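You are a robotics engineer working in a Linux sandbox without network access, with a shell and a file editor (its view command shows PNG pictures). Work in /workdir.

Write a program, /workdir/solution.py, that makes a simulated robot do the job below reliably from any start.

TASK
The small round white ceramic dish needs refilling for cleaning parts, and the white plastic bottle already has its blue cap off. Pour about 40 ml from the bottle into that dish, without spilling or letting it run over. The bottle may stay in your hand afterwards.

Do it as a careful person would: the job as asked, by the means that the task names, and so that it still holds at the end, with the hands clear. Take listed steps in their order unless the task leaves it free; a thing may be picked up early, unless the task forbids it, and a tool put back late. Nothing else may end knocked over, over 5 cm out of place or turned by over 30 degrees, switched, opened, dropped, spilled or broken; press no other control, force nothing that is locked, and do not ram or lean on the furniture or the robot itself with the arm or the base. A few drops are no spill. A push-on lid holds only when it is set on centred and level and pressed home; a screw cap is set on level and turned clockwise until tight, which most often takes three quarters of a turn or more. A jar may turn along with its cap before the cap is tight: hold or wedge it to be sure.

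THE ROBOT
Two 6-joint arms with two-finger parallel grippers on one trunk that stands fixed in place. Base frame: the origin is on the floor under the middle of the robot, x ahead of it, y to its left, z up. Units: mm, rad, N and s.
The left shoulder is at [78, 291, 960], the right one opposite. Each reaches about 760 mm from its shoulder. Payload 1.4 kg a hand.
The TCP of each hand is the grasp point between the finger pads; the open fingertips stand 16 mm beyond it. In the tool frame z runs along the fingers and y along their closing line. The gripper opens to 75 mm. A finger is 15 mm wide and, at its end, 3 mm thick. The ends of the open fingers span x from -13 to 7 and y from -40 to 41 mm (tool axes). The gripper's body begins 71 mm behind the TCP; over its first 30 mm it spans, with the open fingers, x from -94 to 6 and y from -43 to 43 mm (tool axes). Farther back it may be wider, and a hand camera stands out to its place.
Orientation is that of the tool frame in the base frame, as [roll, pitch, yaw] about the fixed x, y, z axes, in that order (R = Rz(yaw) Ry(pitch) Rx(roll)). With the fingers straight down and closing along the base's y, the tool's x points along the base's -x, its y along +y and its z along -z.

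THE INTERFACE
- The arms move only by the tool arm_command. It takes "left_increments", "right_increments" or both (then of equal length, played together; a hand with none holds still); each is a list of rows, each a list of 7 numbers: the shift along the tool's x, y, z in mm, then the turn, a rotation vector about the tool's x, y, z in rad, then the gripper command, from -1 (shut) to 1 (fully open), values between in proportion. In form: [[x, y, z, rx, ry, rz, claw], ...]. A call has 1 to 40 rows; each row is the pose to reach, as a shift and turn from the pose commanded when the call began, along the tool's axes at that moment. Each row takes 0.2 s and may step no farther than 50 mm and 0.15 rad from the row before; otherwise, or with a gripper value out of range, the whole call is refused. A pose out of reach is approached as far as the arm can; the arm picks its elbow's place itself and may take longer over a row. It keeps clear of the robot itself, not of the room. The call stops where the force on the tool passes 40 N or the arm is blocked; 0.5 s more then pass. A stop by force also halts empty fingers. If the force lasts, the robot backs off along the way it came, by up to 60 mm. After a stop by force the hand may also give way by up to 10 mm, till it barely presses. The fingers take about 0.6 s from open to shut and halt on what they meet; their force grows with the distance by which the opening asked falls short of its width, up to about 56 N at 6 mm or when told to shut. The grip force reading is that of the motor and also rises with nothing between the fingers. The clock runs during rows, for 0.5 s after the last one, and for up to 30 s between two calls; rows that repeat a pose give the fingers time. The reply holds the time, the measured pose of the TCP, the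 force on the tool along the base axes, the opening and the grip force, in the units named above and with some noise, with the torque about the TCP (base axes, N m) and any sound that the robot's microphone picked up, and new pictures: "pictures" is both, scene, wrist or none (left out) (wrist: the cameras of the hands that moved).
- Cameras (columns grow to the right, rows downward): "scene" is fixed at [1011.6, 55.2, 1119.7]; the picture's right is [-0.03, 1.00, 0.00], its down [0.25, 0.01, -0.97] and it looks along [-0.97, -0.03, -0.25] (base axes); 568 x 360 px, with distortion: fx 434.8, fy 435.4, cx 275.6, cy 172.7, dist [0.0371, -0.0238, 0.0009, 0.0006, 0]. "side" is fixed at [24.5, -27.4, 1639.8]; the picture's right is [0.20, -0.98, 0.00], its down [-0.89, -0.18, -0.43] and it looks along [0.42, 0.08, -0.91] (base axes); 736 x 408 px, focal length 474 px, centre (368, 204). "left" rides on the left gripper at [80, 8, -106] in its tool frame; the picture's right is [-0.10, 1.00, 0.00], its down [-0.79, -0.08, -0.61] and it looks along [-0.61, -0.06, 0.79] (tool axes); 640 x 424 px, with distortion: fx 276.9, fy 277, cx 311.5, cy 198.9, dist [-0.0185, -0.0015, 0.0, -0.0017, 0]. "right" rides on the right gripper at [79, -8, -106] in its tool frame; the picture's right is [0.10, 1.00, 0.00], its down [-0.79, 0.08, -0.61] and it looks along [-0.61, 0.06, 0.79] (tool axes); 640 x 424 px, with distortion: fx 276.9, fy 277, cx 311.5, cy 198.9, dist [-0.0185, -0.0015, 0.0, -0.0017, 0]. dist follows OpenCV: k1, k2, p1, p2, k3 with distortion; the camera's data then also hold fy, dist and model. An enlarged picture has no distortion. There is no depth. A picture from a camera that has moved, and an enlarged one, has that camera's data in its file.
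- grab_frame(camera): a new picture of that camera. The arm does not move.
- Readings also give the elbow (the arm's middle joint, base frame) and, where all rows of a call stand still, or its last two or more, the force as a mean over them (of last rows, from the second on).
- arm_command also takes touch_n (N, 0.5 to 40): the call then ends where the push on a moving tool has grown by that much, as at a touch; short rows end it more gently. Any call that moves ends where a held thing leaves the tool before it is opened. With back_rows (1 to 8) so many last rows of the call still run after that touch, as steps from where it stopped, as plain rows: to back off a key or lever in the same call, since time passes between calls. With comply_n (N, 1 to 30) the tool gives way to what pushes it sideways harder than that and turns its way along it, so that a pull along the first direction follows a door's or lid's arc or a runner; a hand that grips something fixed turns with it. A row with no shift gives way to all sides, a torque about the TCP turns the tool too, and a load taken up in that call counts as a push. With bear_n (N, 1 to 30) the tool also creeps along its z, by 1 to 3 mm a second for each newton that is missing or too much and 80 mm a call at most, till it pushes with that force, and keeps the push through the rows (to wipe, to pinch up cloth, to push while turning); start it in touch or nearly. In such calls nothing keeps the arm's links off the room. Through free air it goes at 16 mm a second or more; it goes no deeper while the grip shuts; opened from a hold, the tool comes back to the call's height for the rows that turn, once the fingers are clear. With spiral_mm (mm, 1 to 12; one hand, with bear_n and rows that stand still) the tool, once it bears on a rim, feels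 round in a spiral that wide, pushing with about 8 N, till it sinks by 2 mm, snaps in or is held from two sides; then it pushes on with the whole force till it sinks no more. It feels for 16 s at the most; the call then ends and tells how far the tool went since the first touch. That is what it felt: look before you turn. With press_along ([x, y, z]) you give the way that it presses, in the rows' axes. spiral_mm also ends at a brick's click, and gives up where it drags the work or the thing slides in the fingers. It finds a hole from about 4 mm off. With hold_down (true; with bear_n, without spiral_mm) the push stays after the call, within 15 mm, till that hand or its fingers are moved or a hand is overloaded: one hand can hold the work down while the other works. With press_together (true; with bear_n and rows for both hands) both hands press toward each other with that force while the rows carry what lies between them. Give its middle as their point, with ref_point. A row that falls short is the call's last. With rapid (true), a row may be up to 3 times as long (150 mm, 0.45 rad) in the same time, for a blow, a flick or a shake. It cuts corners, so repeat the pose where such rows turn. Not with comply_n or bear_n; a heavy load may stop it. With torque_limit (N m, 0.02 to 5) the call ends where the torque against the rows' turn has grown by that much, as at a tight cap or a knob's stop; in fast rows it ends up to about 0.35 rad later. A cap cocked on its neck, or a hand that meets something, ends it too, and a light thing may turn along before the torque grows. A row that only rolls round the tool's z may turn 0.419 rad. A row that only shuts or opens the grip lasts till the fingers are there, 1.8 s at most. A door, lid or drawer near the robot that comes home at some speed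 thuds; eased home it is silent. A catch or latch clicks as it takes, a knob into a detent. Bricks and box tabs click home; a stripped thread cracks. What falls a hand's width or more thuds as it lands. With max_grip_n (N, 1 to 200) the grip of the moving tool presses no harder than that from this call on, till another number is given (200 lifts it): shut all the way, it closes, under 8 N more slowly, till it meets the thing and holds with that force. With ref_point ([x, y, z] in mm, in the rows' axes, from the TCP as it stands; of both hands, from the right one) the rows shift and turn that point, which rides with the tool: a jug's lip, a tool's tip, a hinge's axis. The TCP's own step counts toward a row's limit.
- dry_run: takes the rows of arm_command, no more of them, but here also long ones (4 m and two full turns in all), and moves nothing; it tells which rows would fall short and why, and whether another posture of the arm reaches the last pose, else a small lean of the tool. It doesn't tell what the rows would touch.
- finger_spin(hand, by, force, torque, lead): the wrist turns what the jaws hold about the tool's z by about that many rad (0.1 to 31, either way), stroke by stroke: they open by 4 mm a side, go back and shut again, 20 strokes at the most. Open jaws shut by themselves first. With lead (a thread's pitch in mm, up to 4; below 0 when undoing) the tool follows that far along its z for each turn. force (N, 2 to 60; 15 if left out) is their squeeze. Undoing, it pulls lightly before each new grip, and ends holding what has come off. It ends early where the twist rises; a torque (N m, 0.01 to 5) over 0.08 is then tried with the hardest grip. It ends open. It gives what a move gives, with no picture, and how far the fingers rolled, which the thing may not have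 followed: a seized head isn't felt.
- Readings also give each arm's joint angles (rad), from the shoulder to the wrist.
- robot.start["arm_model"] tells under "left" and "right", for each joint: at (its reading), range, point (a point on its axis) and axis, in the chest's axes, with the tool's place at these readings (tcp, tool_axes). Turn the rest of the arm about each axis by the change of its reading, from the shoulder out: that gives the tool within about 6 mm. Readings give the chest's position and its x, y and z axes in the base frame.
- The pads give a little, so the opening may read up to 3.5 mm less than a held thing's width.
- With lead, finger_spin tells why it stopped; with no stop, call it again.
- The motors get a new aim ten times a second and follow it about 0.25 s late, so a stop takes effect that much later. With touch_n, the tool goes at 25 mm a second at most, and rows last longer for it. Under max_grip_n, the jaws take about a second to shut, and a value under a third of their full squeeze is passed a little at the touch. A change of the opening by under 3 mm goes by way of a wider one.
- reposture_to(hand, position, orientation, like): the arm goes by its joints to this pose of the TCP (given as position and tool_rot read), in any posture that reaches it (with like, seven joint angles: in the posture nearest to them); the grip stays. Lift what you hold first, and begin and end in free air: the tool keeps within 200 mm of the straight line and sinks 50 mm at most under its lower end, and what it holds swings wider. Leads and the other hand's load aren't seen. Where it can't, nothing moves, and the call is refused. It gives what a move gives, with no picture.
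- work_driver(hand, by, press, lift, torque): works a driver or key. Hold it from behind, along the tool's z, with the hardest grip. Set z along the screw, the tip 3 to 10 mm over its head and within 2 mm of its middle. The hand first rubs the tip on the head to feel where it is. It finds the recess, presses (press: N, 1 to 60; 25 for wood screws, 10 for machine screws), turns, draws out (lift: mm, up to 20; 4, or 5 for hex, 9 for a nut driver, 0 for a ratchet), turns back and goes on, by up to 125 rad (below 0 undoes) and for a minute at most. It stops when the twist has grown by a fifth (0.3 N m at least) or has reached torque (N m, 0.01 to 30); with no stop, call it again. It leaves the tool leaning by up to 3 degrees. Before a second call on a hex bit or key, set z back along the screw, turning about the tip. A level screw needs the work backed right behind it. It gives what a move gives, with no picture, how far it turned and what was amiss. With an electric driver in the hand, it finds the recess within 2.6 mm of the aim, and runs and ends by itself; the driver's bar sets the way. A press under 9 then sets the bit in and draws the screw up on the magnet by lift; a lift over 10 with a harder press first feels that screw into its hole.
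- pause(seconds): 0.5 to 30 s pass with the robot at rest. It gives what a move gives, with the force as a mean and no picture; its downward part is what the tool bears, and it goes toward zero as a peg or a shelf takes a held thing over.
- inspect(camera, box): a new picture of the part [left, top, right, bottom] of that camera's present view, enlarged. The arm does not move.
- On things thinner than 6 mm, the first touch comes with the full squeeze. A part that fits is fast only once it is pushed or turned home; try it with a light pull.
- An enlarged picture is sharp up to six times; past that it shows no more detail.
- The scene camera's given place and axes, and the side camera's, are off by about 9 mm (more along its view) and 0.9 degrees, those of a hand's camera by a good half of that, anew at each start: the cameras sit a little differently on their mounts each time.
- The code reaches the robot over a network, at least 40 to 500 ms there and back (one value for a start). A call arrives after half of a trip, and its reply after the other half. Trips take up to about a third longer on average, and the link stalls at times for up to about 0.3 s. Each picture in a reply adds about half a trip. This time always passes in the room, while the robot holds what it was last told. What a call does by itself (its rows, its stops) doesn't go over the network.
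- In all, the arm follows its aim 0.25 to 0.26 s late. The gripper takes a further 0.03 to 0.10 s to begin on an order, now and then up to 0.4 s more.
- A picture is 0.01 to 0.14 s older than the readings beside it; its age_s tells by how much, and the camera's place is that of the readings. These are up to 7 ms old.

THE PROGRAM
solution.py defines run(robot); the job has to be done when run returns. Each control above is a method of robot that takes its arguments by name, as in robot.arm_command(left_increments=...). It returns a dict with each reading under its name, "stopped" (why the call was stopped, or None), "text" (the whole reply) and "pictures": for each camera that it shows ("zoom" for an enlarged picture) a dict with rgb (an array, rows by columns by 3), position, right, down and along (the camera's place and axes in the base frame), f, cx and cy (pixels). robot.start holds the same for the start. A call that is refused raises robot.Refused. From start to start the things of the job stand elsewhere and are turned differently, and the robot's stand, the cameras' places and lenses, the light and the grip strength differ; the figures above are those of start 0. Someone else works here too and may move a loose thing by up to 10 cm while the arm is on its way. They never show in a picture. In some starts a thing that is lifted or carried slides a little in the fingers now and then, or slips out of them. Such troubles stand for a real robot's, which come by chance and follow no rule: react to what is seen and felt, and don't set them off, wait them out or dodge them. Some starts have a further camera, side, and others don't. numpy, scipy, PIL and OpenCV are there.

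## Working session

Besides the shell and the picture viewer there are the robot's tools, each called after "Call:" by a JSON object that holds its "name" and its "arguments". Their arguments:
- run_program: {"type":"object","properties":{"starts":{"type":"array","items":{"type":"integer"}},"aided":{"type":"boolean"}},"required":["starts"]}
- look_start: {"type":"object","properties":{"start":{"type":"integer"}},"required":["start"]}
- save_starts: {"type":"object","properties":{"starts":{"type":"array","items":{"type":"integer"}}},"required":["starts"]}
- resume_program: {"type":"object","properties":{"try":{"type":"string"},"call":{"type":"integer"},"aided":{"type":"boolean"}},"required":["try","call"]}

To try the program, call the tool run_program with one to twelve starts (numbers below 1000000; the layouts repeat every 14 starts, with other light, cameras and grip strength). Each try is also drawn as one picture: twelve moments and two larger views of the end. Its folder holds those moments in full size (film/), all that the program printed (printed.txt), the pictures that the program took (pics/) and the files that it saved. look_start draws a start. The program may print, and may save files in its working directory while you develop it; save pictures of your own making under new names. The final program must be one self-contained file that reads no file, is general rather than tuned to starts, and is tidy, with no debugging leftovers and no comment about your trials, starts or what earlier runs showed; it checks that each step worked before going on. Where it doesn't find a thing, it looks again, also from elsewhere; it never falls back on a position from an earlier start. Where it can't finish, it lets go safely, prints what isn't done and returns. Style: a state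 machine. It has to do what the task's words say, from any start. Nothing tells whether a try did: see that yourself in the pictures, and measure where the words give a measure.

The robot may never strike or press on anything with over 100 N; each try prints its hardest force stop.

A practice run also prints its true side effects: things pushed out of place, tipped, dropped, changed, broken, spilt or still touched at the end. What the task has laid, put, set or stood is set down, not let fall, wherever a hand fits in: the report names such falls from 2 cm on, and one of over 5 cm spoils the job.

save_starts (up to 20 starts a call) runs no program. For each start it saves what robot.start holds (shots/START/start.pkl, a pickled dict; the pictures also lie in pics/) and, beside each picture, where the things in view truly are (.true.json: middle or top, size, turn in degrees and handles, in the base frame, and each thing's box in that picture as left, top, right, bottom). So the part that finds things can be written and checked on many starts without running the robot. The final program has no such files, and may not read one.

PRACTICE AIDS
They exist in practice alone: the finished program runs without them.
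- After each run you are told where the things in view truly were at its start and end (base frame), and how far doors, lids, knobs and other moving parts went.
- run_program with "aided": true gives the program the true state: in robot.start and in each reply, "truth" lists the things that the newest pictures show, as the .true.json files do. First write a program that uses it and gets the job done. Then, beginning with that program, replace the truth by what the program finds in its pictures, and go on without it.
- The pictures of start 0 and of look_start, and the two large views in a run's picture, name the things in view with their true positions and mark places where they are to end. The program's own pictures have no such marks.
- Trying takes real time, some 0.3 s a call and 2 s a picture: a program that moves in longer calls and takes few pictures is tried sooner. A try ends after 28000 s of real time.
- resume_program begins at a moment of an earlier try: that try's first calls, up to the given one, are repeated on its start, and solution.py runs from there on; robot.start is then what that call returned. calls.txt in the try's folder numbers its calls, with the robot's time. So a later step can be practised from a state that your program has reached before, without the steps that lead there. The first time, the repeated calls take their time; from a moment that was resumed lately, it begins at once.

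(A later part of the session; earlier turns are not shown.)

```bash
cd /workdir; sed -n 420,790p solution.py
```

```text
                best = other
        return best

    def sight(self, shape, guess, reaches, lean, sure, view=None):
        """Measures a thing within ever wider reaches, until enough of its outline matches."""
        view = view or self.view()
        for reach in reaches:
            sighting = self.measure(shape, guess, reach, lean, view)
            if sighting.quality > sure:
                return sighting
        raise Trouble(f"the {self.name} camera doesn't show the {shape.name} where it should be")


# ---------------------------------------------------------------- arms

# Spheres (x, y, z, radius) round the hand, in tool axes; a finger's y counts from its pad.
FINGER = np.array([(0, 0, 10, 7), (-12, 1, 0, 7), (-25, 4, -16, 9), (-2, 6, -20, 9),
                   (-42, 9, -35, 11), (-60, 14, -50, 11), (-8, 14, -50, 16), (-80, 23, -66, 11)])
PALM = np.array([(-70, 0, -90, 42), (-18, 0, -90, 42), (-44, 0, -140, 45), (40, 0, -125, 18),
                 (84, 0, -112, 26)])
LINK_RADIUS = 48
ELBOW = 2                                           # its place among the joints
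EYE = np.array([80, 0, -106])                       # the hand's camera, in tool axes
EYE_AXES = turn([0, 1, 0], -.657) @ turn(UP, np.pi / 2)
OPEN, SHUT = 1.0, -1.0
FULL_OPENING = 75
CLEAR_HEIGHT = TABLE + 150                          # of the TCP, over the standing bottle


class HeldBottle(Shape):
    """The bottle in a hand, without the edges that the hand hides."""

    def __init__(self, tool, pose):
        super().__init__(BOTTLE.name, BOTTLE.profile, BOTTLE.creases)
        finger = ((FINGER + FINGER[:, None]) / 2).reshape(-1, 4) + [0, BOTTLE.radius + 3, 0, 0]
        spheres = np.vstack([finger, finger * [1, -1, 1, 1], PALM])
        self.offsets = tool.position + spheres[:, :3] @ tool.rotation.T - self.middle(pose)
        self.radii = spheres[:, 3]

    def outline(self, pose, eye, step):
        points, tangents = super().outline(pose, eye, step)
        seen = in_sight(eye[None], points, Body(self.middle(pose) + self.offsets, self.radii))[0]
        return points[seen], tangents[seen]


class Arm:
    """An arm's kinematics, for many postures at once, and its moves."""

    def __init__(self, robot, name):
        self.robot, self.name, self.camera = robot, name, Camera(robot, name)
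        model = robot.start["arm_model"][name]
        chest, axes = np.array(robot.start["chest position"]), np.array(robot.start["chest axes"])
        self.used = [i for i, (low, high) in enumerate(model["range"]) if high > low]
        self.zero, self.limits = (np.array(model[key])[self.used] for key in ("at", "range"))
        self.pivots = np.array(model["point"])[self.used] @ axes + chest
        self.hinges = unit(np.array(model["axis"])[self.used] @ axes)
        rotation = Rotation.from_matrix((model["tool_axes"] @ axes).T).as_matrix()
        self.home = Tool(model["tcp"] @ axes + chest, rotation)
        self.claw = OPEN
        self.note(robot.start)
        self.aim = self.tool        # where the hand is taken to be at its present command
        self.misreading = np.zeros((2, 3))      # the shift and turn from its reading to the truth

    def forward(self, joints):
        """The tool poses, joint places and joint axes of postures (n, 6)."""
        rotation, shift = np.tile(np.eye(3), (len(joints), 1, 1)), np.zeros((len(joints), 3))
        places, axes = [], []
        for pivot, hinge, angle in zip(self.pivots, self.hinges, (joints - self.zero).T):
            places.append(rotation @ pivot + shift)
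            axes.append(rotation @ hinge)
            rotation = rotation @ turn(hinge, angle)
            shift = places[-1] - rotation @ pivot
        tool = Tool(rotation @ self.home.position + shift, rotation @ self.home.rotation)
        return tool, np.stack(places, 1), np.stack(axes, 1)

    def inverse(self, goal, joints, steps=25):
        """Postures near the given ones for tool poses, and their slack (rad) to the joint stops."""
        for _ in range(steps):
            tool, places, axes = self.forward(joints)
            error = np.hstack([(goal.position - tool.position) / 200,
                               rotation_vector(goal.rotation @ tool.rotation.swapaxes(1, 2))])
            jacobian = np.dstack([np.cross(axes, tool.position[:, None] - places) / 200, axes])
            normal = jacobian @ jacobian.swapaxes(1, 2) + np.eye(6) / 1000
            step = np.linalg.solve(normal, jacobian @ error[..., None])[..., 0]
            step /= np.maximum(1, np.abs(step).max(1, keepdims=True) / .4)
            joints = np.clip(joints + step, *self.limits.T)
        slack = np.minimum(joints - self.limits[:, 0], self.limits[:, 1] - joints).min(1)
        slack = np.minimum(slack, .43 * joints[:, ELBOW] ** 2 - .12)    # it is stretched out at 0
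        return joints, np.where(norm(error) < .01, slack, -1)

    def trace(self, path):
        """The postures (poses, n, 6) along n paths, and each path's least slack."""
        joints, postures, slacks = np.tile(self.zero, (len(path[0].position), 1)), [], []
        for goal in path:
            joints, slack = self.inverse(goal, joints, 12 if postures else 30)
            postures.append(joints)
            slacks.append(slack)
        return np.array(postures), np.min(slacks, 0)

    def body(self, joints, opening):
        """Spheres round the fingers, the hand and the links, for postures (..., 6)."""
        tool, places, _ = self.forward(joints.reshape(-1, 6))
        finger = FINGER + [0, opening / 2, 0, 0]
        hand = np.vstack([finger, finger * [1, -1, 1, 1], PALM])
        links = [places[:, i] + (places[:, i + 1] - places[:, i]) * share
                 for i, share in product((1, 2), (.25, .5, .75, 1))] + [places[:, 4]]
        centres = np.hstack([tool.position[:, None] + hand[:, :3] @ tool.rotation.swapaxes(1, 2),
                             np.stack(links, 1)])
        radii = np.append(hand[:, 3], [LINK_RADIUS] * len(links))
        return Body(centres.reshape(joints.shape[:-1] + (len(radii), 3)), radii)

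    def note(self, reply):
        """Takes the arm's readings from a reply."""
        rotation = Rotation.from_euler("xyz", reply[self.name + "_tool_rot"]).as_matrix()
        self.tool = Tool(np.array(reply[self.name + "_position"]), rotation)
        self.joints = np.array(reply[self.name + "_joint angles"])[self.used]
        self.opening = reply[self.name + "_opening"]

    def take_bearings(self):
        """Takes the hand to be where it reads, corrected by what a camera has seen."""
        shift, twist = self.misreading
        self.aim = Tool(self.tool.position + shift, turn(twist, 1) @ self.tool.rotation)

    def rows(self, poses):
        """Tool poses in the form that the arm's commands take."""
        back = self.aim.rotation.T
        rows = [np.hstack([back @ (position - self.aim.position), rotation_vector(back @ rotation),
                           self.claw]).tolist() for position, rotation in poses]
        return {self.name + "_increments": rows}

    def follow(self, path, speed=150, spin=.55, rest=1, **options):
        """Moves straight through tool poses, at most at a speed (mm/s) and a spin (rad/s)."""
        poses = [self.aim]
        for goal in path:
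            start = poses[-1]
            shift = goal.position - start.position
            twist = rotation_vector(goal.rotation @ start.rotation.T)
            count = int(np.ceil(max(norm(shift) / speed, norm(twist) / spin, .01) / .2))
            poses += [Tool(start.position + shift * share, turn(twist, share) @ start.rotation)
                      for share in np.arange(1, count + 1) / count]
        poses = poses[1:] + poses[-1:] * rest
        for part in (poses[i:i + 40] for i in range(0, len(poses), 40)):
            before = self.tool
            reply = self.robot.arm_command(**self.rows(part), **options)
            self.note(reply)
            if reply["stopped"] or any("out of reach" in key for key in reply):
                self.aim = Tool(self.aim.position + self.tool.position - before.position,
                                self.tool.rotation @ before.rotation.T @ self.aim.rotation)
                raise Trouble(f"the {self.name} arm stopped: {reply['stopped'] or 'out of reach'}")
            self.aim = part[-1]

    def rehearse(self, path):
        """Checks, without moving, that the arm reaches these tool poses."""
        if any("fall short" in key for key in self.robot.dry_run(**self.rows(path))):
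            raise Trouble(f"the {self.name} arm would fall short")

    def reach(self, goal, speed=150, within=2.5):
        """Moves to a tool pose and makes up for what the soft joints leave undone."""
        for _ in range(3):
            self.aim = self.tool
            self.follow([goal], speed)
            if norm(self.tool.position - goal.position) < within:
                break

    def swing(self, joints):
        """Goes to a posture with all joints turning evenly."""
        count = 2 + int(np.abs(joints - self.joints).max() / .08)
        tools = self.forward(np.linspace(self.joints, joints, count)[1:])[0]
        self.aim = self.tool
        self.follow([Tool(*pose) for pose in zip(*tools)], 220, .7)

    def go_home(self):
        """Draws the hand up, off anything between its fingers, and back as far as it gets."""
        position, rotation = self.aim = self.tool
        if position[2] < CLEAR_HEIGHT:
            above = np.append((position - 30 * rotation[:, 2])[:2], CLEAR_HEIGHT + 15)
            with suppress(Trouble):
                self.follow([Tool(above, rotation)], 100)
        with suppress(Trouble):
            self.swing(self.zero)
        self.camera.unlevel()

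    def grip(self, claw, **options):
        self.claw = claw
        self.follow([], rest=7, **options)


# ---------------------------------------------------------------- planning

GRIP_DEPTH = 2                  # of the TCP beyond the bottle's axis
GRIPS = [(30 * DEGREE, 68), (23 * DEGREE, 76)]      # the fingers' pitch, their height on the bottle
APPROACH = [(120, 90, .4), (70, 35, 0), (35, 15, 0), (0, 0, 0)]     # mm back, mm up, rad steeper
CARRY_LIFT = 30                 # extra height of the bottle until the camera has it over the dish
LIP_HEIGHT = 52                 # over the bench, while pouring
FINGER_GAP = 12                 # over the dish's rim
LIP_AHEAD = 7                   # beyond the dish's middle, as a thin stream bends backward
RESTING = 58 * DEGREE, CARRY_LIFT           # tilt and lift before and after each dose
NEARER = 65 * DEGREE, 14
READY = 72 * DEGREE, 5          # nothing runs out yet
MAX_TILT = 94 * DEGREE
STAGES = [(0, CARRY_LIFT), (.5, CARRY_LIFT), RESTING, READY, (84 * DEGREE, 0), (MAX_TILT, 0)]

Grasp = namedtuple("Grasp", "azimuth pitch height")
Pour = namedtuple("Pour", "heading twist lift")     # of the mouth, of the fingers, of the lip
Option = namedtuple("Option", "score choice postures")
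Plan = namedtuple("Plan", "score pourer watcher grasp hover hold pour lookout")


def approach(bottle, grasp):
    """Tool poses from hovering near the bottle to having it between the fingers."""
    frame = rotation_between(UP, bottle.axis) @ turn(UP, grasp.azimuth)
    return [Tool(bottle.foot + apply(frame, [GRIP_DEPTH - back, 0, grasp.height + up]),
                 frame @ pointing(0, grasp.pitch + steeper)) for back, up, steeper in APPROACH]


def hold_of(tool, bottle):
    """The tool's pose in the frame of the bottle that it holds."""
    ahead = unit(np.cross(tool.rotation[:, 1], bottle.axis))
    back = np.array([ahead, np.cross(bottle.axis, ahead), bottle.axis])
    return Tool(back @ (tool.position - bottle.foot), back @ tool.rotation)


def held_bottle(tool, hold):
    """The pose of the bottle in a hand."""
    frame = tool.rotation @ hold.rotation.T
    return Pose(tool.position - frame @ hold.position, frame[:, 2])


def misreading(tool, hold, seen):
    """The shift and turn from a hand's reading to where it is, given a sighting of its bottle."""
    read = held_bottle(tool, hold)
    fix = rotation_between(read.axis, seen.axis)
    return seen.foot + fix @ (tool.position - read.foot) - tool.position, rotation_vector(fix)


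def differ(one, other, distance, angle):
    """Whether two tool poses are farther apart than a distance or an angle."""
    return (norm(one.position - other.position) > distance
            or norm(rotation_vector(one.rotation @ other.rotation.T)) > angle)


def pouring(dish, pour, hold, tilt, lift):
    """The tool pose for a tilt of the bottle: it comes in over the dish and sinks as it tips."""
    facing = turn(UP, pour.heading)
    tipped = facing @ turn([0, 1, 0], tilt)
    tail = BOTTLE.height * np.cos(tilt) + (BOTTLE.radius - MOUTH_RADIUS) * np.sin(tilt)
    height = np.maximum(LIP_HEIGHT + pour.lift, tail + CLUTTER + 6) + lift
    lip = dish.foot + facing @ [LIP_AHEAD - 70 * max(0, 1.1 - tilt), 0, 0] + height[..., None] * UP
    foot = lip - tipped @ [MOUTH_RADIUS, 0, BOTTLE.height]
    frame = tipped @ turn(UP, pour.twist)
    return Tool(foot + frame @ hold.position, frame @ hold.rotation)


def room(body, *things):
    """The least gap (mm) from a body to the bench, the chest and upright (shape, pose) things."""
    gaps = np.minimum(body.centres[..., 2] - TABLE - CLUTTER,
                      norm((body.centres[..., ::2] - SLAB).clip(0)))
    for shape, pose in things:
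        beside = norm((body.centres - pose.foot)[..., :2]) - shape.radius
        above = body.centres[..., 2] - pose.foot[2] - shape.height
        gaps = np.minimum(gaps, np.hypot(beside.clip(0), above.clip(0)))
    return (gaps - body.radii).min(-1)


def gap_between(bodies, obstacle):
    """The least gap (mm) from each of many bodies to all postures of another body."""
    centres = obstacle.centres.reshape(-1, len(obstacle.radii), 3)
    gaps = [(cdist(centres[:, i], bodies.centres.reshape(-1, 3)).min(0) - radius)
            for i, radius in enumerate(obstacle.radii)]
    return (np.min(gaps, 0).reshape(bodies.centres.shape[:-1]) - bodies.radii).min(-1)


def lack(value, enough):
    """A cost that is 0 where a value is enough, 1 where it is zero, and steep below that."""
    return np.clip(1 - value / enough, 0, None) ** 2


def ranked(score, slack, count):
    """The indices of the best scores among the postures that keep off the joint stops."""
    return [i for i in np.argsort(-score) if slack[i] > .04][:count]


def grasp_options(arm, bottle, dish, pitch, height):
    """The arm's best way to take the bottle with a grip, if it has one."""
    aside = np.arange(-80, 81, 10) * DEGREE
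    azimuths = bearing(bottle.foot - arm.pivots[0]) + aside
    postures, slack = arm.trace(approach(bottle, Grasp(azimuths, pitch, height)))
    way_in = arm.body(np.linspace(arm.joints, postures[0], 6), FULL_OPENING)
    score = -(2 * lack(slack, .4) + .2 * aside ** 2
              + lack(room(arm.body(postures, FULL_OPENING), (DISH, dish)).min(0), 20)
              + 2 * lack(room(way_in, (BOTTLE, bottle)).min(0), 30))
    return [Option(score[i], Grasp(azimuths[i], pitch, height), postures[:, i])
            for i in ranked(score, slack, 1)]


def pour_options(arm, dish, hold):
    """The arm's best ways to pour. The lip is lifted where a finger would come near the dish."""
    aside, twists = grid(np.arange(-135, 136, 15) * DEGREE, np.arange(-60, 61, 10) * DEGREE)
    headings = bearing(dish.foot - arm.pivots[0]) + aside
    postures, slack = arm.trace([pouring(dish, Pour(headings, twists, 0), hold, *stage)
                                 for stage in STAGES])
    gaps = room(arm.body(postures[-2:], 2 * BOTTLE.radius), (DISH, dish)).min(0)
    lifts = np.clip(FINGER_GAP - gaps, 0, None)
    score = -(2 * lack(slack, .4) + (lifts / 15) ** 2)
    return [Option(score[i], Pour(headings[i], twists[i], lifts[i]), postures[:, i])
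            for i in ranked(score, slack, 16)]


def spine(bottle):
    """Points along the bottle's axis."""
    return bottle.foot + np.outer(np.linspace(0, BOTTLE.height, 7), bottle.axis)


class Lookouts:
    """Postures from which an arm's camera looks into the dish, clear of what stands about."""

    def __init__(self, arm, other, dish, bottle):
        """Draws hand poses that see the dish at a slant, and keeps the best within reach."""
        self.other, self.dish = other, dish
        azimuth, pitch, roll, column, distance = np.random.default_rng(0).uniform(
            [-1.3, .4, -2, -.7, 260], [1.3, 1.9, 2, .7, 440], (12000, 5)).T
        rotation = pointing(bearing(dish.foot - arm.pivots[0]) + azimuth, pitch) @ turn(UP, roll)
        in_picture = np.column_stack(np.broadcast_arrays(column, -.33, 1))
        sight = apply(rotation @ EYE_AXES, unit(in_picture))
        eyes = dish.foot + UP * 35 - sight * distance[:, None]
        slant = np.arcsin(-sight[:, 2]) - 37 * DEGREE
        keep = np.abs(slant) < 12 * DEGREE
        rotation, eyes, distance, slant = rotation[keep], eyes[keep], distance[keep], slant[keep]
        (joints,), slack = arm.trace([Tool(eyes - rotation @ EYE, rotation)])
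        way = arm.body(np.linspace(arm.joints, joints, 6)[1:], 0)
        self.rim = dish.foot + turn(UP, np.arange(10) * np.pi / 5) @ [DISH.radius, 0, DISH.height]
        score = -(2 * lack(slack, .3) + 2 * lack(room(way, (BOTTLE, bottle)).min(0) - 30, 40)
                  + 3 * lack(gap_between(way, other.body(other.joints, FULL_OPENING)).min(0), 40)
                  + 3 * (1 - in_sight(eyes, self.rim, Body(spine(bottle), 30)).mean(1))
                  + (distance - 260) / 600 + 4 * slant ** 2)
        best = ranked(score, slack, 600)
        self.joints, self.eyes, self.score = joints[best], eyes[best], score[best]
        self.axes, self.body = rotation[best] @ EYE_AXES, arm.body(joints[best], 0)

    def gaps(self, postures):
        """The least gap (mm) from each lookout to the other arm in these postures."""
        return gap_between(self.body, self.other.body(postures, FULL_OPENING))

    def hidden(self, marks, posture):
        """The share of the marks that lies near the picture's edge or behind either hand."""
        x, y, z = np.moveaxis((marks - self.eyes[:, None]) @ self.axes, 2, 0)
        framed = (np.abs(x) < .95 * z) & (y > -.58 * z) & (y < np.abs(x) - .25 * z)
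        seen = in_sight(self.eyes, marks, self.other.body(posture, 2 * BOTTLE.radius))
        return 1 - (framed & seen).mean(1)

    def best(self, pour, hold, gaps):
        """The best one for a pour: clear of the other arm, with a free view from the side."""
        around = np.arccos(np.cos(bearing(self.eyes - self.dish.foot) - pour.choice.heading))
        score = self.score - (3 * lack(np.minimum(gaps, self.gaps(pour.postures)), 60)
                              + (around - 85 * DEGREE) ** 2)
        for stage in (RESTING, READY):
            bottle = held_bottle(pouring(self.dish, pour.choice, hold, *stage), hold)
            posture = pour.postures[STAGES.index(stage)]
            score -= 2 * self.hidden(spine(bottle), posture) + 1.5 * self.hidden(self.rim, posture)
        return Option(score.max(), self.joints[score.argmax()], None)


def plans(pourer, watcher, bottle, dish, hold):
    """Ways to do the job with the arms in these parts; with a hold, the bottle is in the hand."""
    lookouts = Lookouts(watcher, pourer, dish, held_bottle(pourer.tool, hold) if hold else bottle)
    grasps = [Option(0, None, pourer.joints[None])] if hold else [
        option for grip in GRIPS for option in grasp_options(pourer, bottle, dish, *grip)]
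    for grasp in grasps if len(lookouts.joints) else []:
        gaps = lookouts.gaps(np.vstack([np.linspace(pourer.joints, grasp.postures[0], 4),
                                        grasp.postures]))
        held = hold or hold_of(approach(bottle, grasp.choice)[-1], bottle)
```

```bash
cd /workdir; sed -n 790,1101p solution.py
```

```text
        held = hold or hold_of(approach(bottle, grasp.choice)[-1], bottle)
        for pour in pour_options(pourer, dish, held):
            watch = lookouts.best(pour, held, gaps)
            yield Plan(grasp.score + pour.score + watch.score, pourer, watcher,
                       grasp.choice, grasp.postures[0], held, pour.choice, watch.choice)


# ---------------------------------------------------------------- the job

TARGET, TOLERANCE = 40, 3       # ml
FIRST_DOSE, TOP_UP = 25, 15     # ml at most, with the level gauged after each
FLOW_TILT = 82 * DEGREE         # the liquid reaches the lip
ML_PER_RAD = 4.9 / DEGREE       # run out as the bottle tips beyond that
GRIP_FORCE = 30                 # N
HIGHEST_GRIP = 84               # the bottle's shoulder begins above
SURE = .66                      # share of a free outline that has to match
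SURE_OF_RIM = .6                # the same for the dish, whose rim may fade into glare
SURE_IN_PART = .42              # the same where fingers may be in front of it
MAX_TROUBLES = 10               # then the job is given up; a few more may come in letting go


class Job:
    """The state machine: each state does a step, checks it and returns the next state."""

    def __init__(self, robot):
        self.robot = robot
        self.arms = [Arm(robot, "left"), Arm(robot, "right")]
        self.fixed = [Camera(robot, name) for name in ("scene", "side")
                      if name in robot.start["pictures"]]
        self.bottle = self.dish = self.plan = None
        self.hold = None            # how the bottle sits in the hand, while it does
        self.azimuth = 0            # from which it was taken
        self.replans = 0            # how often a new plan may yet be made with it in the hand
        self.lift = CARRY_LIFT
        self.dose_tilt = None       # of the last dose under the present plan
        self.poured, self.gauged = 0, False
        self.failed = []            # for each trouble, the plan that may be to blame
        self.ending = False

    def run(self):
        state = self.prepare
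        while state and len(self.failed) < MAX_TROUBLES + 4:
            try:
                state = state()
            except (Trouble, self.robot.Refused) as trouble:
                print(f"Trouble in step {state.__name__}: {trouble}.")
                self.failed.append(None if self.hold and not self.gripped() else self.plan)
                self.ending |= len(self.failed) >= MAX_TROUBLES
                state = self.recover
        self.report()

    # ------------------------------------------------------------ states

    def prepare(self):
        """Checks the hands' cameras against their own fingers."""
        for arm in self.arms:
            arm.camera.calibrate(arm.tool, arm.opening)
        return self.look

    def look(self):
        """Finds the dish, and the bottle unless it is in the hand."""
        self.dish = self.find(DISH)
        if not self.hold:
            self.bottle = self.find(BOTTLE)
        return self.choose

    def choose(self):
        """Takes the best plan, less gladly one like those that have led to trouble."""
        options = [plan for pourer, watcher in (self.arms, self.arms[::-1])
                   if not self.hold or pourer is self.plan.pourer
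                   for plan in plans(pourer, watcher, self.bottle, self.dish, self.hold)]
        if not options:
            raise Trouble("there is no way to reach the bottle and the dish")
        self.plan = max(options, key=lambda plan: plan.score - sum(
            .15 + .25 * (abs(old.pour.heading - plan.pour.heading) < .1)
            for old in self.failed if old and old.pourer is plan.pourer))
        return self.watch

    def watch(self):
        """Brings the free hand's camera to where it looks into the dish."""
        arm = self.plan.watcher
        arm.camera.unlevel()
        arm.claw = SHUT
        arm.swing(self.plan.lookout)
        self.dish = arm.camera.level(arm.camera.sight(DISH, self.dish, (45, 70), .1, SURE_OF_RIM))
        return self.carry if self.hold else self.reach

    def reach(self):
        """Nears the bottle in steps, with a new look before each."""
        arm = self.plan.pourer
        arm.claw = OPEN
        arm.swing(self.plan.hover)
        for step, terms in enumerate([((55, 70), .1, SURE), ((20, 30), .05, SURE_IN_PART),
                                      ((10, 20), .03, SURE_IN_PART)], 1):
            self.bottle = arm.camera.sight(BOTTLE, self.bottle, *terms).pose
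            arm.reach(approach(self.bottle, self.plan.grasp)[step], 80)
        return self.grasp

    def grasp(self):
        """Shuts the fingers once the bottle is seen between them, and lifts it."""
        arm = self.plan.pourer
        for slack in (5, 7, 10):
            self.bottle = arm.camera.sight(BOTTLE, self.bottle, (10, 20), .03, SURE_IN_PART).pose
            hold = hold_of(arm.tool, self.bottle)
            if not differ(hold, self.plan.hold, slack, .2):
                break
            arm.reach(approach(self.bottle, self.plan.grasp)[-1], 80)
        else:
            raise Trouble("the bottle is not between the fingers")
        arm.grip(SHUT, max_grip_n=GRIP_FORCE)
        if not self.gripped():
            raise Trouble("the fingers have not closed on the bottle")
        self.hold, self.azimuth, self.replans = hold, self.plan.grasp.azimuth, 2
        arm.reach(Tool(arm.tool.position + UP * 50, arm.tool.rotation), 70, 8)
        self.check_hold()
        return self.carry

    def carry(self):
        """Takes the upright bottle to the dish's side."""
        arm = self.plan.pourer
        self.check_dish()
        self.lift, self.dose_tilt = CARRY_LIFT, None
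        too_high = self.bottle.foot[2] - TABLE      # the error in the hand's reading of heights
        arm.reach(self.pose_at(0, CARRY_LIFT + too_high), 120, 8)
        arm.aim = self.pose_at(0, CARRY_LIFT)
        self.check_dish()
        return self.align

    def align(self):
        """Tilts the bottle over the dish and finds, from several sightings, where it truly is."""
        arm, camera, sightings = self.plan.pourer, self.plan.watcher.camera, []
        for stage in (RESTING, NEARER, READY):
            self.tip(*stage)
            self.check_hold()
            if sightings:
                arm.take_bearings()
            view, expected = camera.view(), held_bottle(arm.aim, self.hold)
            self.check_dish(view)
            seen = camera.sight(HeldBottle(arm.aim, expected), expected,
                                (10, 30) if sightings else (30, 60), .08, SURE, view).pose
            sightings.append((arm.tool, seen))
            errors = [misreading(tool, self.hold, pose) for tool, pose in sightings]
            arm.misreading = np.median(errors, 0)
            arm.take_bearings()
        if self.poured:
            self.tip(*RESTING)
            return self.gauge
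        return self.pour

    def pour(self):
        """Tips the bottle so far that a dose runs out, and back."""
        arm = self.plan.pourer
        wanted = min(TARGET, self.poured + TOP_UP) if self.poured else FIRST_DOSE
        tilt = FLOW_TILT + wanted / ML_PER_RAD
        if self.dose_tilt:
            tilt = self.dose_tilt + (wanted - self.poured) / ML_PER_RAD
        if tilt > MAX_TILT + 2 * DEGREE:
            return self.finish
        if self.poured:
            self.tip(*READY)
            self.check_hold()
            self.check_dish()
            arm.take_bearings()
        arm.rehearse([self.pose_at(tilt, 0), self.pose_at(MAX_TILT, 0)])
        self.poured, self.gauged, self.dose_tilt = wanted, False, tilt
        self.tip(tilt, 0, spin=.14, rest=20)
        self.tip(*RESTING)
        return self.gauge

    def gauge(self):
        """Reads the level once it has settled. If none shows, the tilt has to tell the amount."""
        for _ in range(3):
            self.robot.pause(seconds=3)
            sighting = self.check_dish()
            volume = volume_in(sighting.picture, sighting.pose)
            if volume is not None:
                self.poured, self.gauged = volume, True
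                break
        return self.finish if self.poured > TARGET - TOLERANCE else self.pour

    def finish(self):
        """Holds the bottle upright beside the dish, or puts it back if too little came out."""
        self.ending = True
        self.tip(0, CARRY_LIFT)
        if not self.gripped():
            raise Trouble("the bottle has slipped")
        return None if self.poured > TARGET - TOLERANCE else self.set_down

    def recover(self):
        """Gets the bottle upright, and keeps it in the hand for a new plan if it sits well."""
        if self.hold and self.tilt() > NEARER[0]:
            self.tip(*RESTING, rest=15)
        if self.hold and self.tilt() > .4:
            self.tip(0, CARRY_LIFT)
        if self.hold and not self.gripped():
            self.hold = self.caught()
        if not self.hold:
            return self.withdraw
        self.replans -= 1
        if self.ending or self.replans < 0 or self.held_too_high():
            return self.set_down
        return self.look

    def set_down(self):
        """Stands the bottle where it came from, or beside that if the dish is near there now."""
        arm = self.plan.pourer
        away = (self.bottle.foot - self.dish.foot) * [1, 1, 0]
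        foot = self.bottle.foot + unit(away) * max(0, 90 - norm(away))
        frame = rotation_between(UP, self.bottle.axis) @ turn(UP, self.azimuth)
        standing = Tool(foot + frame @ self.hold.position, frame @ self.hold.rotation)
        over_it = norm((standing.position - arm.tool.position)[:2]) < 20
        for height in (10,) if over_it else (50, 10):
            arm.reach(Tool(standing.position + UP * height, standing.rotation), 100)
        self.hold = None
        arm.follow([Tool(standing.position - UP * 3, standing.rotation)], 20, rest=3)
        return self.withdraw

    def withdraw(self):
        """Lets go and takes both arms back the way they came."""
        self.hold = None
        if self.plan:
            self.plan.pourer.grip(OPEN)
            self.plan.pourer.go_home()
            self.plan.watcher.go_home()
        return None if self.ending else self.look

    # ------------------------------------------------------------ their steps

    def find(self, shape):
        """Where a thing stands, from the first camera that shows it."""
        for camera in self.viewpoints():
            view = camera.view()
            for guess in search(view, shape):
                sighting = camera.measure(shape, guess, 12, .08, view)
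                foot = sighting.pose.foot if camera in self.fixed else stood_up(sighting)[1]
                if sighting.quality > SURE and abs(foot[2] - TABLE) < 35:
                    return Pose(np.append(foot[:2], TABLE), UP)
        raise Trouble(f"the {shape.name} is not to be seen")

    def viewpoints(self):
        """The cameras as they are, then the empty hands' from several places over the bench."""
        if self.hold:
            yield self.plan.watcher.camera
        yield from self.fixed
        for inward, arm in product((.55, 0), [] if self.hold else self.arms):
            azimuth = -inward * np.sign(arm.pivots[0, 1])
            place = np.append(arm.pivots[0, :2], TABLE) + turn(UP, azimuth) @ [300, 0, 280]
            joints, _ = arm.trace([Tool(place[None], pointing([azimuth], 70 * DEGREE))])
            arm.claw = OPEN
            arm.swing(joints[0, 0])
            yield arm.camera
            yield from self.fixed

    def gripped(self):
        return abs(self.plan.pourer.opening - 2 * BOTTLE.radius) < 6

    def held_too_high(self):
        return self.hold.position[2] > HIGHEST_GRIP

    def check_dish(self, view=None):
        """Measures where the dish stands, as it may have been moved."""
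        sighting = self.plan.watcher.camera.sight(DISH, self.dish, (4, 20), .01, SURE_OF_RIM, view)
        self.dish = Pose(sighting.pose.foot, UP)
        return sighting

    def check_hold(self):
        """Measures how the bottle sits in the fingers, as it may have slid."""
        arm = self.plan.pourer
        if not self.gripped():
            raise Trouble("the bottle has slipped")
        with suppress(Trouble):
            expected = held_bottle(arm.tool, self.hold)
            seen = arm.camera.sight(BOTTLE, expected, (10, 22), .12, SURE_IN_PART).pose
            hold = hold_of(arm.tool, seen)
            if differ(hold, self.hold, 1.5, DEGREE):
                self.hold = hold
        if self.held_too_high() or differ(self.hold, self.plan.hold, 14, 12 * DEGREE):
            raise Trouble("the bottle has slid in the fingers")

    def caught(self):
        """The hold on a slipped bottle, if it hangs above the bench by its shoulder or neck."""
        arm = self.plan.pourer
        expected = held_bottle(arm.tool, self.hold._replace(position=UP * NECK_HEIGHT))
        seen, quality, _ = arm.camera.measure(BOTTLE, expected, 22, .12)
        aloft = quality > SURE_IN_PART and seen.foot[2] > self.bottle.foot[2] + 10
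        return hold_of(arm.tool, seen) if aloft and arm.opening > 1.5 * MOUTH_RADIUS else None

    def tilt(self):
        return tilt_of(held_bottle(self.plan.pourer.aim, self.hold))

    def pose_at(self, tilt, lift):
        return pouring(self.dish, self.plan.pour, self.hold, tilt, lift)

    def tip(self, tilt, lift, spin=.4, rest=1):
        """Tilts the bottle. Any lifting comes first, as the hand sags when it turns back."""
        shares = np.linspace(0, 1, 2 + int(abs(tilt - self.tilt()) / .06))[1:]
        tilts = np.interp(shares, [0, 1], [self.tilt(), tilt])
        lifts = np.interp(shares, [0, .1 if lift > self.lift else 1], [self.lift, lift])
        self.lift = lift
        self.plan.pourer.follow(list(map(self.pose_at, tilts, lifts)), 120, spin, rest)

    def report(self):
        if self.poured <= TARGET - TOLERANCE:
            print(f"Not done: about {self.poured:.0f} of {TARGET} ml are poured into the dish.")
        elif self.gauged:
            print(f"Done: the dish holds about {self.poured:.0f} ml.")
        else:
            print(f"Poured about {TARGET} ml by the bottle's tilt; the level could not be checked.")


def run(robot):
    Job(robot).run()
```

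```bash
cd /workdir; ls src dev; cat build.sh; ls runs/029_start1000 runs/029_start1000/pics | head -80; for s in 1000 500007 900010 900011; do echo == $s; cat runs/029_start$s/printed.txt; done
```

```text
dev:
arm0.py
c1.py
c2.py
c3.py
dump.py
explore.py
explore2.py
f1.py
f2.py
f3.py
f4.py
f5.py
f6.py
fault.py
holds.py
k1.py
k2.py
k3.py
k4.py
kin.py
lib.py
log.py
m.py
p1.py
p2.py
p3.py
summ.py
t1.py
t10.py
t2.py
t3.py
t4.py
t5.py
t9.py
u1.py
v1.py
vis.py
x1.py

src:
a_head.py
b_vision.py
c_level.py
d_camera.py
e_arm.py
f_plan.py
g_job.py
#!/bin/bash
cd /workdir; cat src/[a-g]_*.py "$@" > solution.py; python3 -m py_compile solution.py; wc -l solution.py
runs/029_start1000:
calls.txt
film
film.png
pics
printed.txt
solution.py

runs/029_start1000/pics:
000_left.json
000_left.png
000_right.json
000_right.png
000_scene.json
000_scene.png
000_side.json
000_side.png
001_left.json
001_left.png
002_right.json
002_right.png
004_scene.json
004_scene.png
005_zoom.json
005_zoom.png
006_scene.json
006_scene.png
007_zoom.json
007_zoom.png
010_left.json
010_left.png
011_zoom.json
011_zoom.png
013_right.json
013_right.png
014_zoom.json
014_zoom.png
020_right.json
020_right.png
021_zoom.json
021_zoom.png
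025_right.json
025_right.png
026_zoom.json
026_zoom.png
035_scene.json
035_scene.png
036_zoom.json
036_zoom.png
037_scene.json
037_scene.png
038_zoom.json
038_zoom.png
041_left.json
041_left.png
042_zoom.json
042_zoom.png
044_right.json
044_right.png
045_zoom.json
045_zoom.png
049_right.json
049_right.png
050_zoom.json
050_zoom.png
053_right.json
053_right.png
054_zoom.json
054_zoom.png
063_scene.json
063_scene.png
064_zoom.json
064_zoom.png
065_scene.json
065_scene.png
066_zoom.json
066_zoom.png
069_left.json
069_left.png
070_zoom.json
== 1000
Trouble in step reach: the right arm stopped: out of reach.
Trouble in step reach: the right arm stopped: out of reach.
Done: the dish holds about 40 ml.
== 500007
Trouble in step grasp: the left arm stopped: stopped in row 5 (left hand): the held thing left the tool; the commanded pose is now the measured one.
Trouble in step grasp: the bottle has slipped.
Done: the dish holds about 38 ml.
== 900010
Trouble in step align: the left camera doesn't show the bottle where it should be.
Done: the dish holds about 37 ml.
== 900011
Trouble in step grasp: the bottle has slid in the fingers.
Done: the dish holds about 38 ml.
```

View /workdir/runs/029_start1000/film.png

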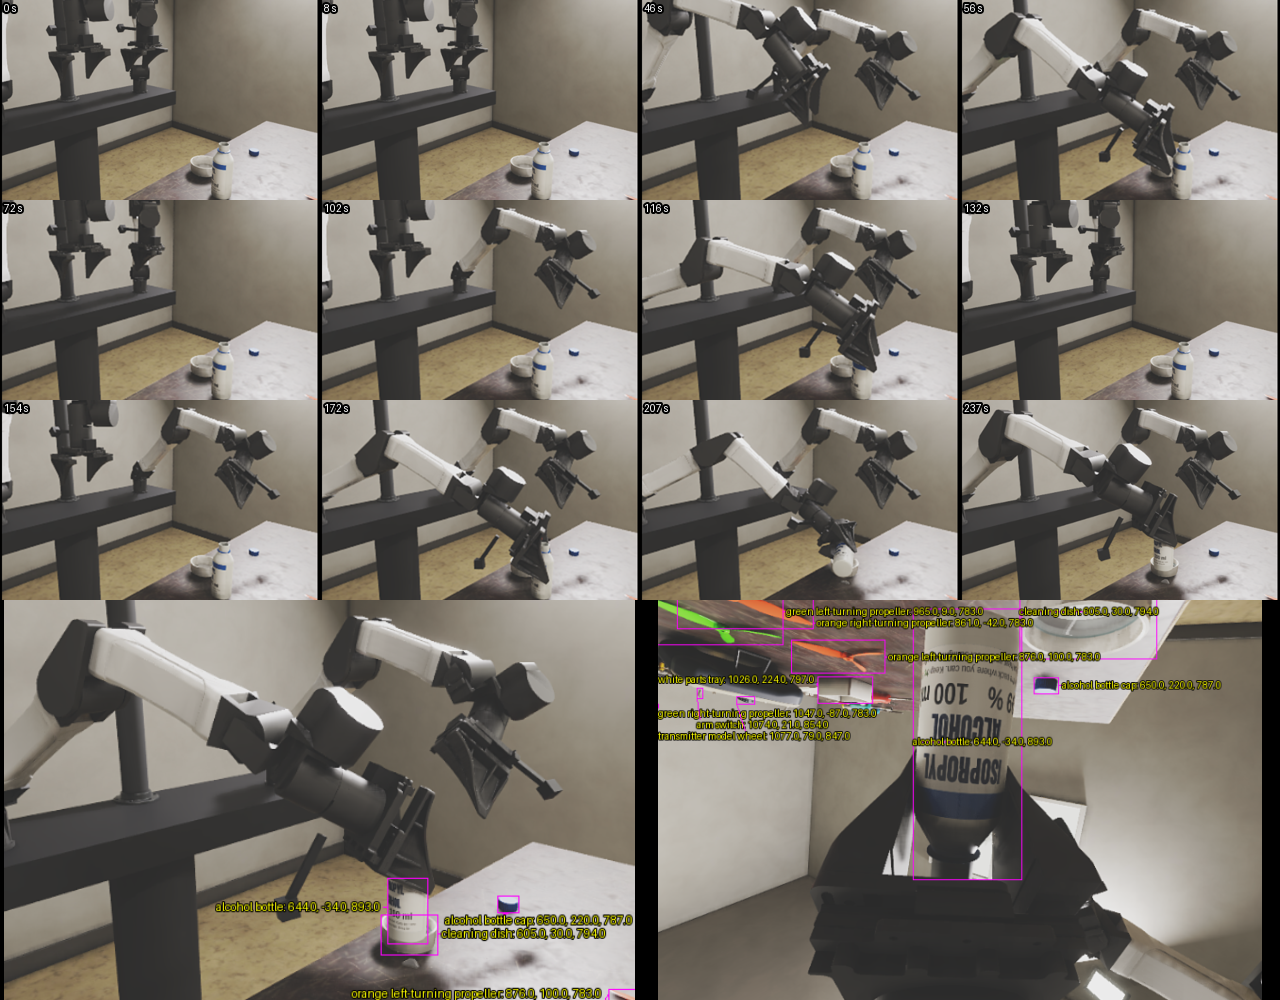

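```bash
cd /workdir; cat mont.py; files=""; for d in runs/029_start*; do f=$(ls $d/pics/*_zoom.png | sort | tail -1); files="$files $f"; done; echo $files; python3 mont.py /tmp/levels029.png 4 400 $files
```

```text
import sys
from PIL import Image, ImageDraw
def mont(files,out,cols=3,W=640):
    ims=[Image.open(f).convert('RGB') for f in files]
    ims=[im.resize((W,int(im.height*W/im.width)),Image.LANCZOS) for im in ims]
    H=max(im.height for im in ims)
    rows=(len(ims)+cols-1)//cols
    M=Image.new('RGB',(W*cols,H*rows))
    d=ImageDraw.Draw(M)
    for i,im in enumerate(ims):
        M.paste(im,((i%cols)*W,(i//cols)*H)); d.text(((i%cols)*W+3,(i//cols)*H+3),'/'.join(files[i].split('/')[-3:]),fill=(255,255,0))
    M.save(out)
if __name__=='__main__':
    mont(sys.argv[4:],sys.argv[1],int(sys.argv[2]),int(sys.argv[3]))
runs/029_start1000/pics/135_zoom.png runs/029_start1001/pics/077_zoom.png runs/029_start1002/pics/078_zoom.png runs/029_start1003/pics/078_zoom.png runs/029_start1004/pics/088_zoom.png runs/029_start1005/pics/078_zoom.png runs/029_start500006/pics/078_zoom.png runs/029_start500007/pics/136_zoom.png runs/029_start500008/pics/086_zoom.png runs/029_start900009/pics/092_zoom.png runs/029_start900010/pics/093_zoom.png runs/029_start900011/pics/114_zoom.png
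```

View /tmp/levels029.png

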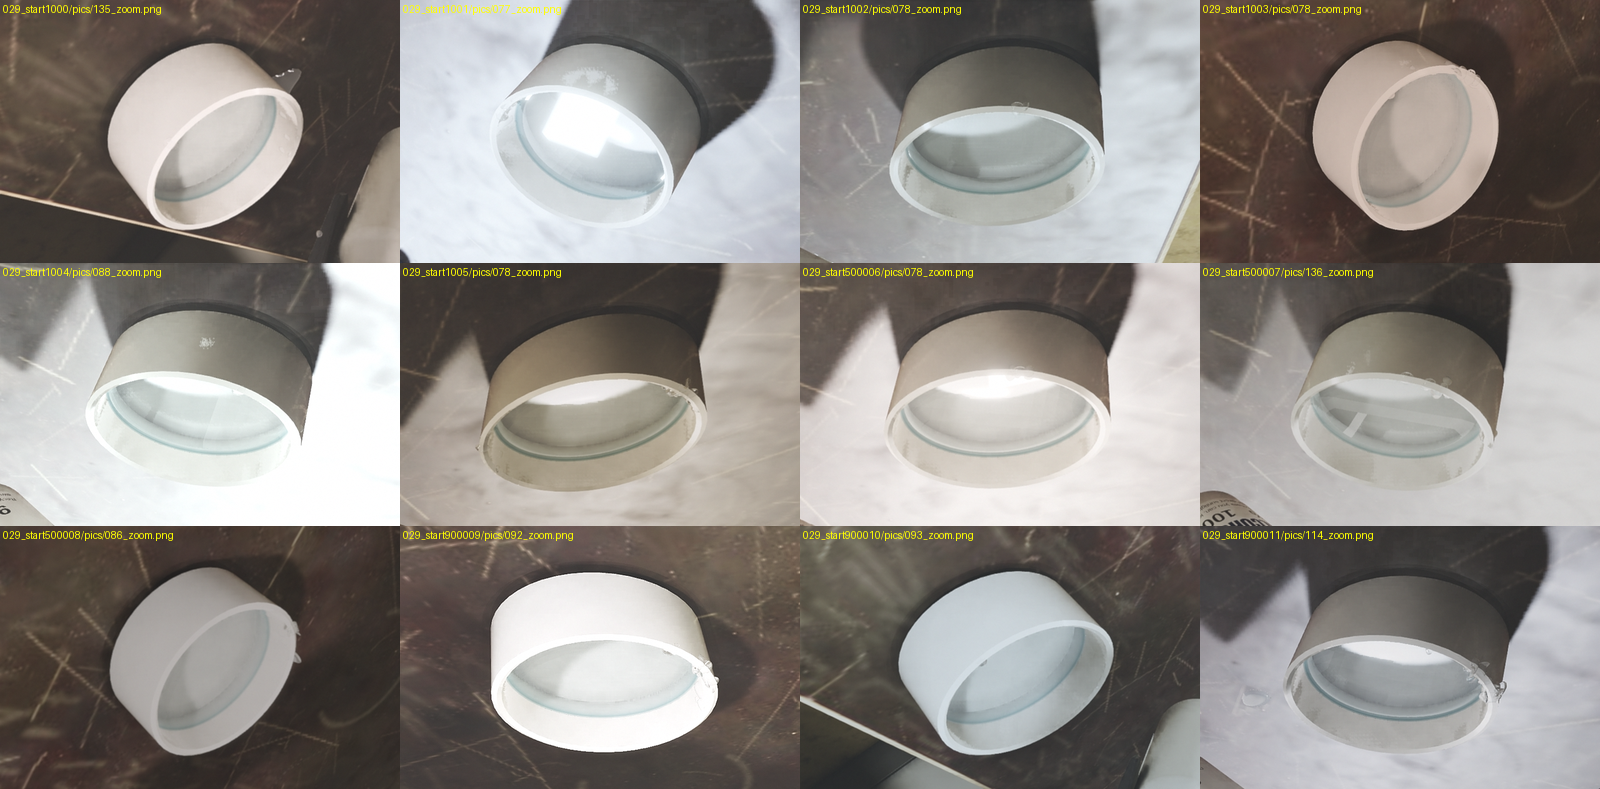

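```bash
cd /workdir; cat runs/029_start900011/calls.txt | tail -42 | cut -c1-150; ls runs/029_start900011/pics/*.png | tail -16
```

```text
55 114.7 s arm_command
56 116.3 s arm_command
57 117.4 s arm_command
58 117.5 s grab_frame
59 118.0 s grab_frame
60 118.2 s inspect
61 121.3 s arm_command
62 122.3 s arm_command
63 122.4 s grab_frame
64 122.6 s inspect
65 127.4 s arm_command
66 127.5 s grab_frame
67 127.9 s grab_frame
68 128.1 s inspect
69 128.9 s inspect
70 131.1 s arm_command
71 131.2 s grab_frame
72 131.7 s grab_frame
73 131.9 s inspect
74 132.5 s inspect
75 134.3 s arm_command
76 134.4 s grab_frame
77 134.9 s grab_frame
78 135.2 s inspect
79 135.7 s inspect
80 136.2 s dry_run
81 142.8 s arm_command
82 145.7 s arm_command
83 149.3 s pause
84 149.4 s grab_frame
85 149.6 s inspect
86 152.0 s arm_command
87 152.1 s grab_frame
88 152.6 s grab_frame
89 152.8 s inspect
90 153.4 s dry_run
91 161.0 s arm_command
92 164.0 s arm_command
93 167.7 s pause
94 167.8 s grab_frame
95 167.9 s inspect
96 172.6 s arm_command
runs/029_start900011/pics/084_zoom.png
runs/029_start900011/pics/086_left.png
runs/029_start900011/pics/087_right.png
runs/029_start900011/pics/088_zoom.png
runs/029_start900011/pics/089_zoom.png
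runs/029_start900011/pics/091_left.png
runs/029_start900011/pics/092_right.png
runs/029_start900011/pics/094_zoom.png
runs/029_start900011/pics/095_zoom.png
runs/029_start900011/pics/101_right.png
runs/029_start900011/pics/102_zoom.png
runs/029_start900011/pics/105_left.png
runs/029_start900011/pics/106_right.png
runs/029_start900011/pics/107_zoom.png
runs/029_start900011/pics/113_right.png
runs/029_start900011/pics/114_zoom.png
```

```bash
cd /workdir; python3 mont.py /tmp/a.png 3 530 $(ls runs/029_start900011/pics/*_zoom.png | sort | tail -6) $(ls runs/029_start1000/pics/*_zoom.png | sort | tail -6)
```

```text
(no output)
```

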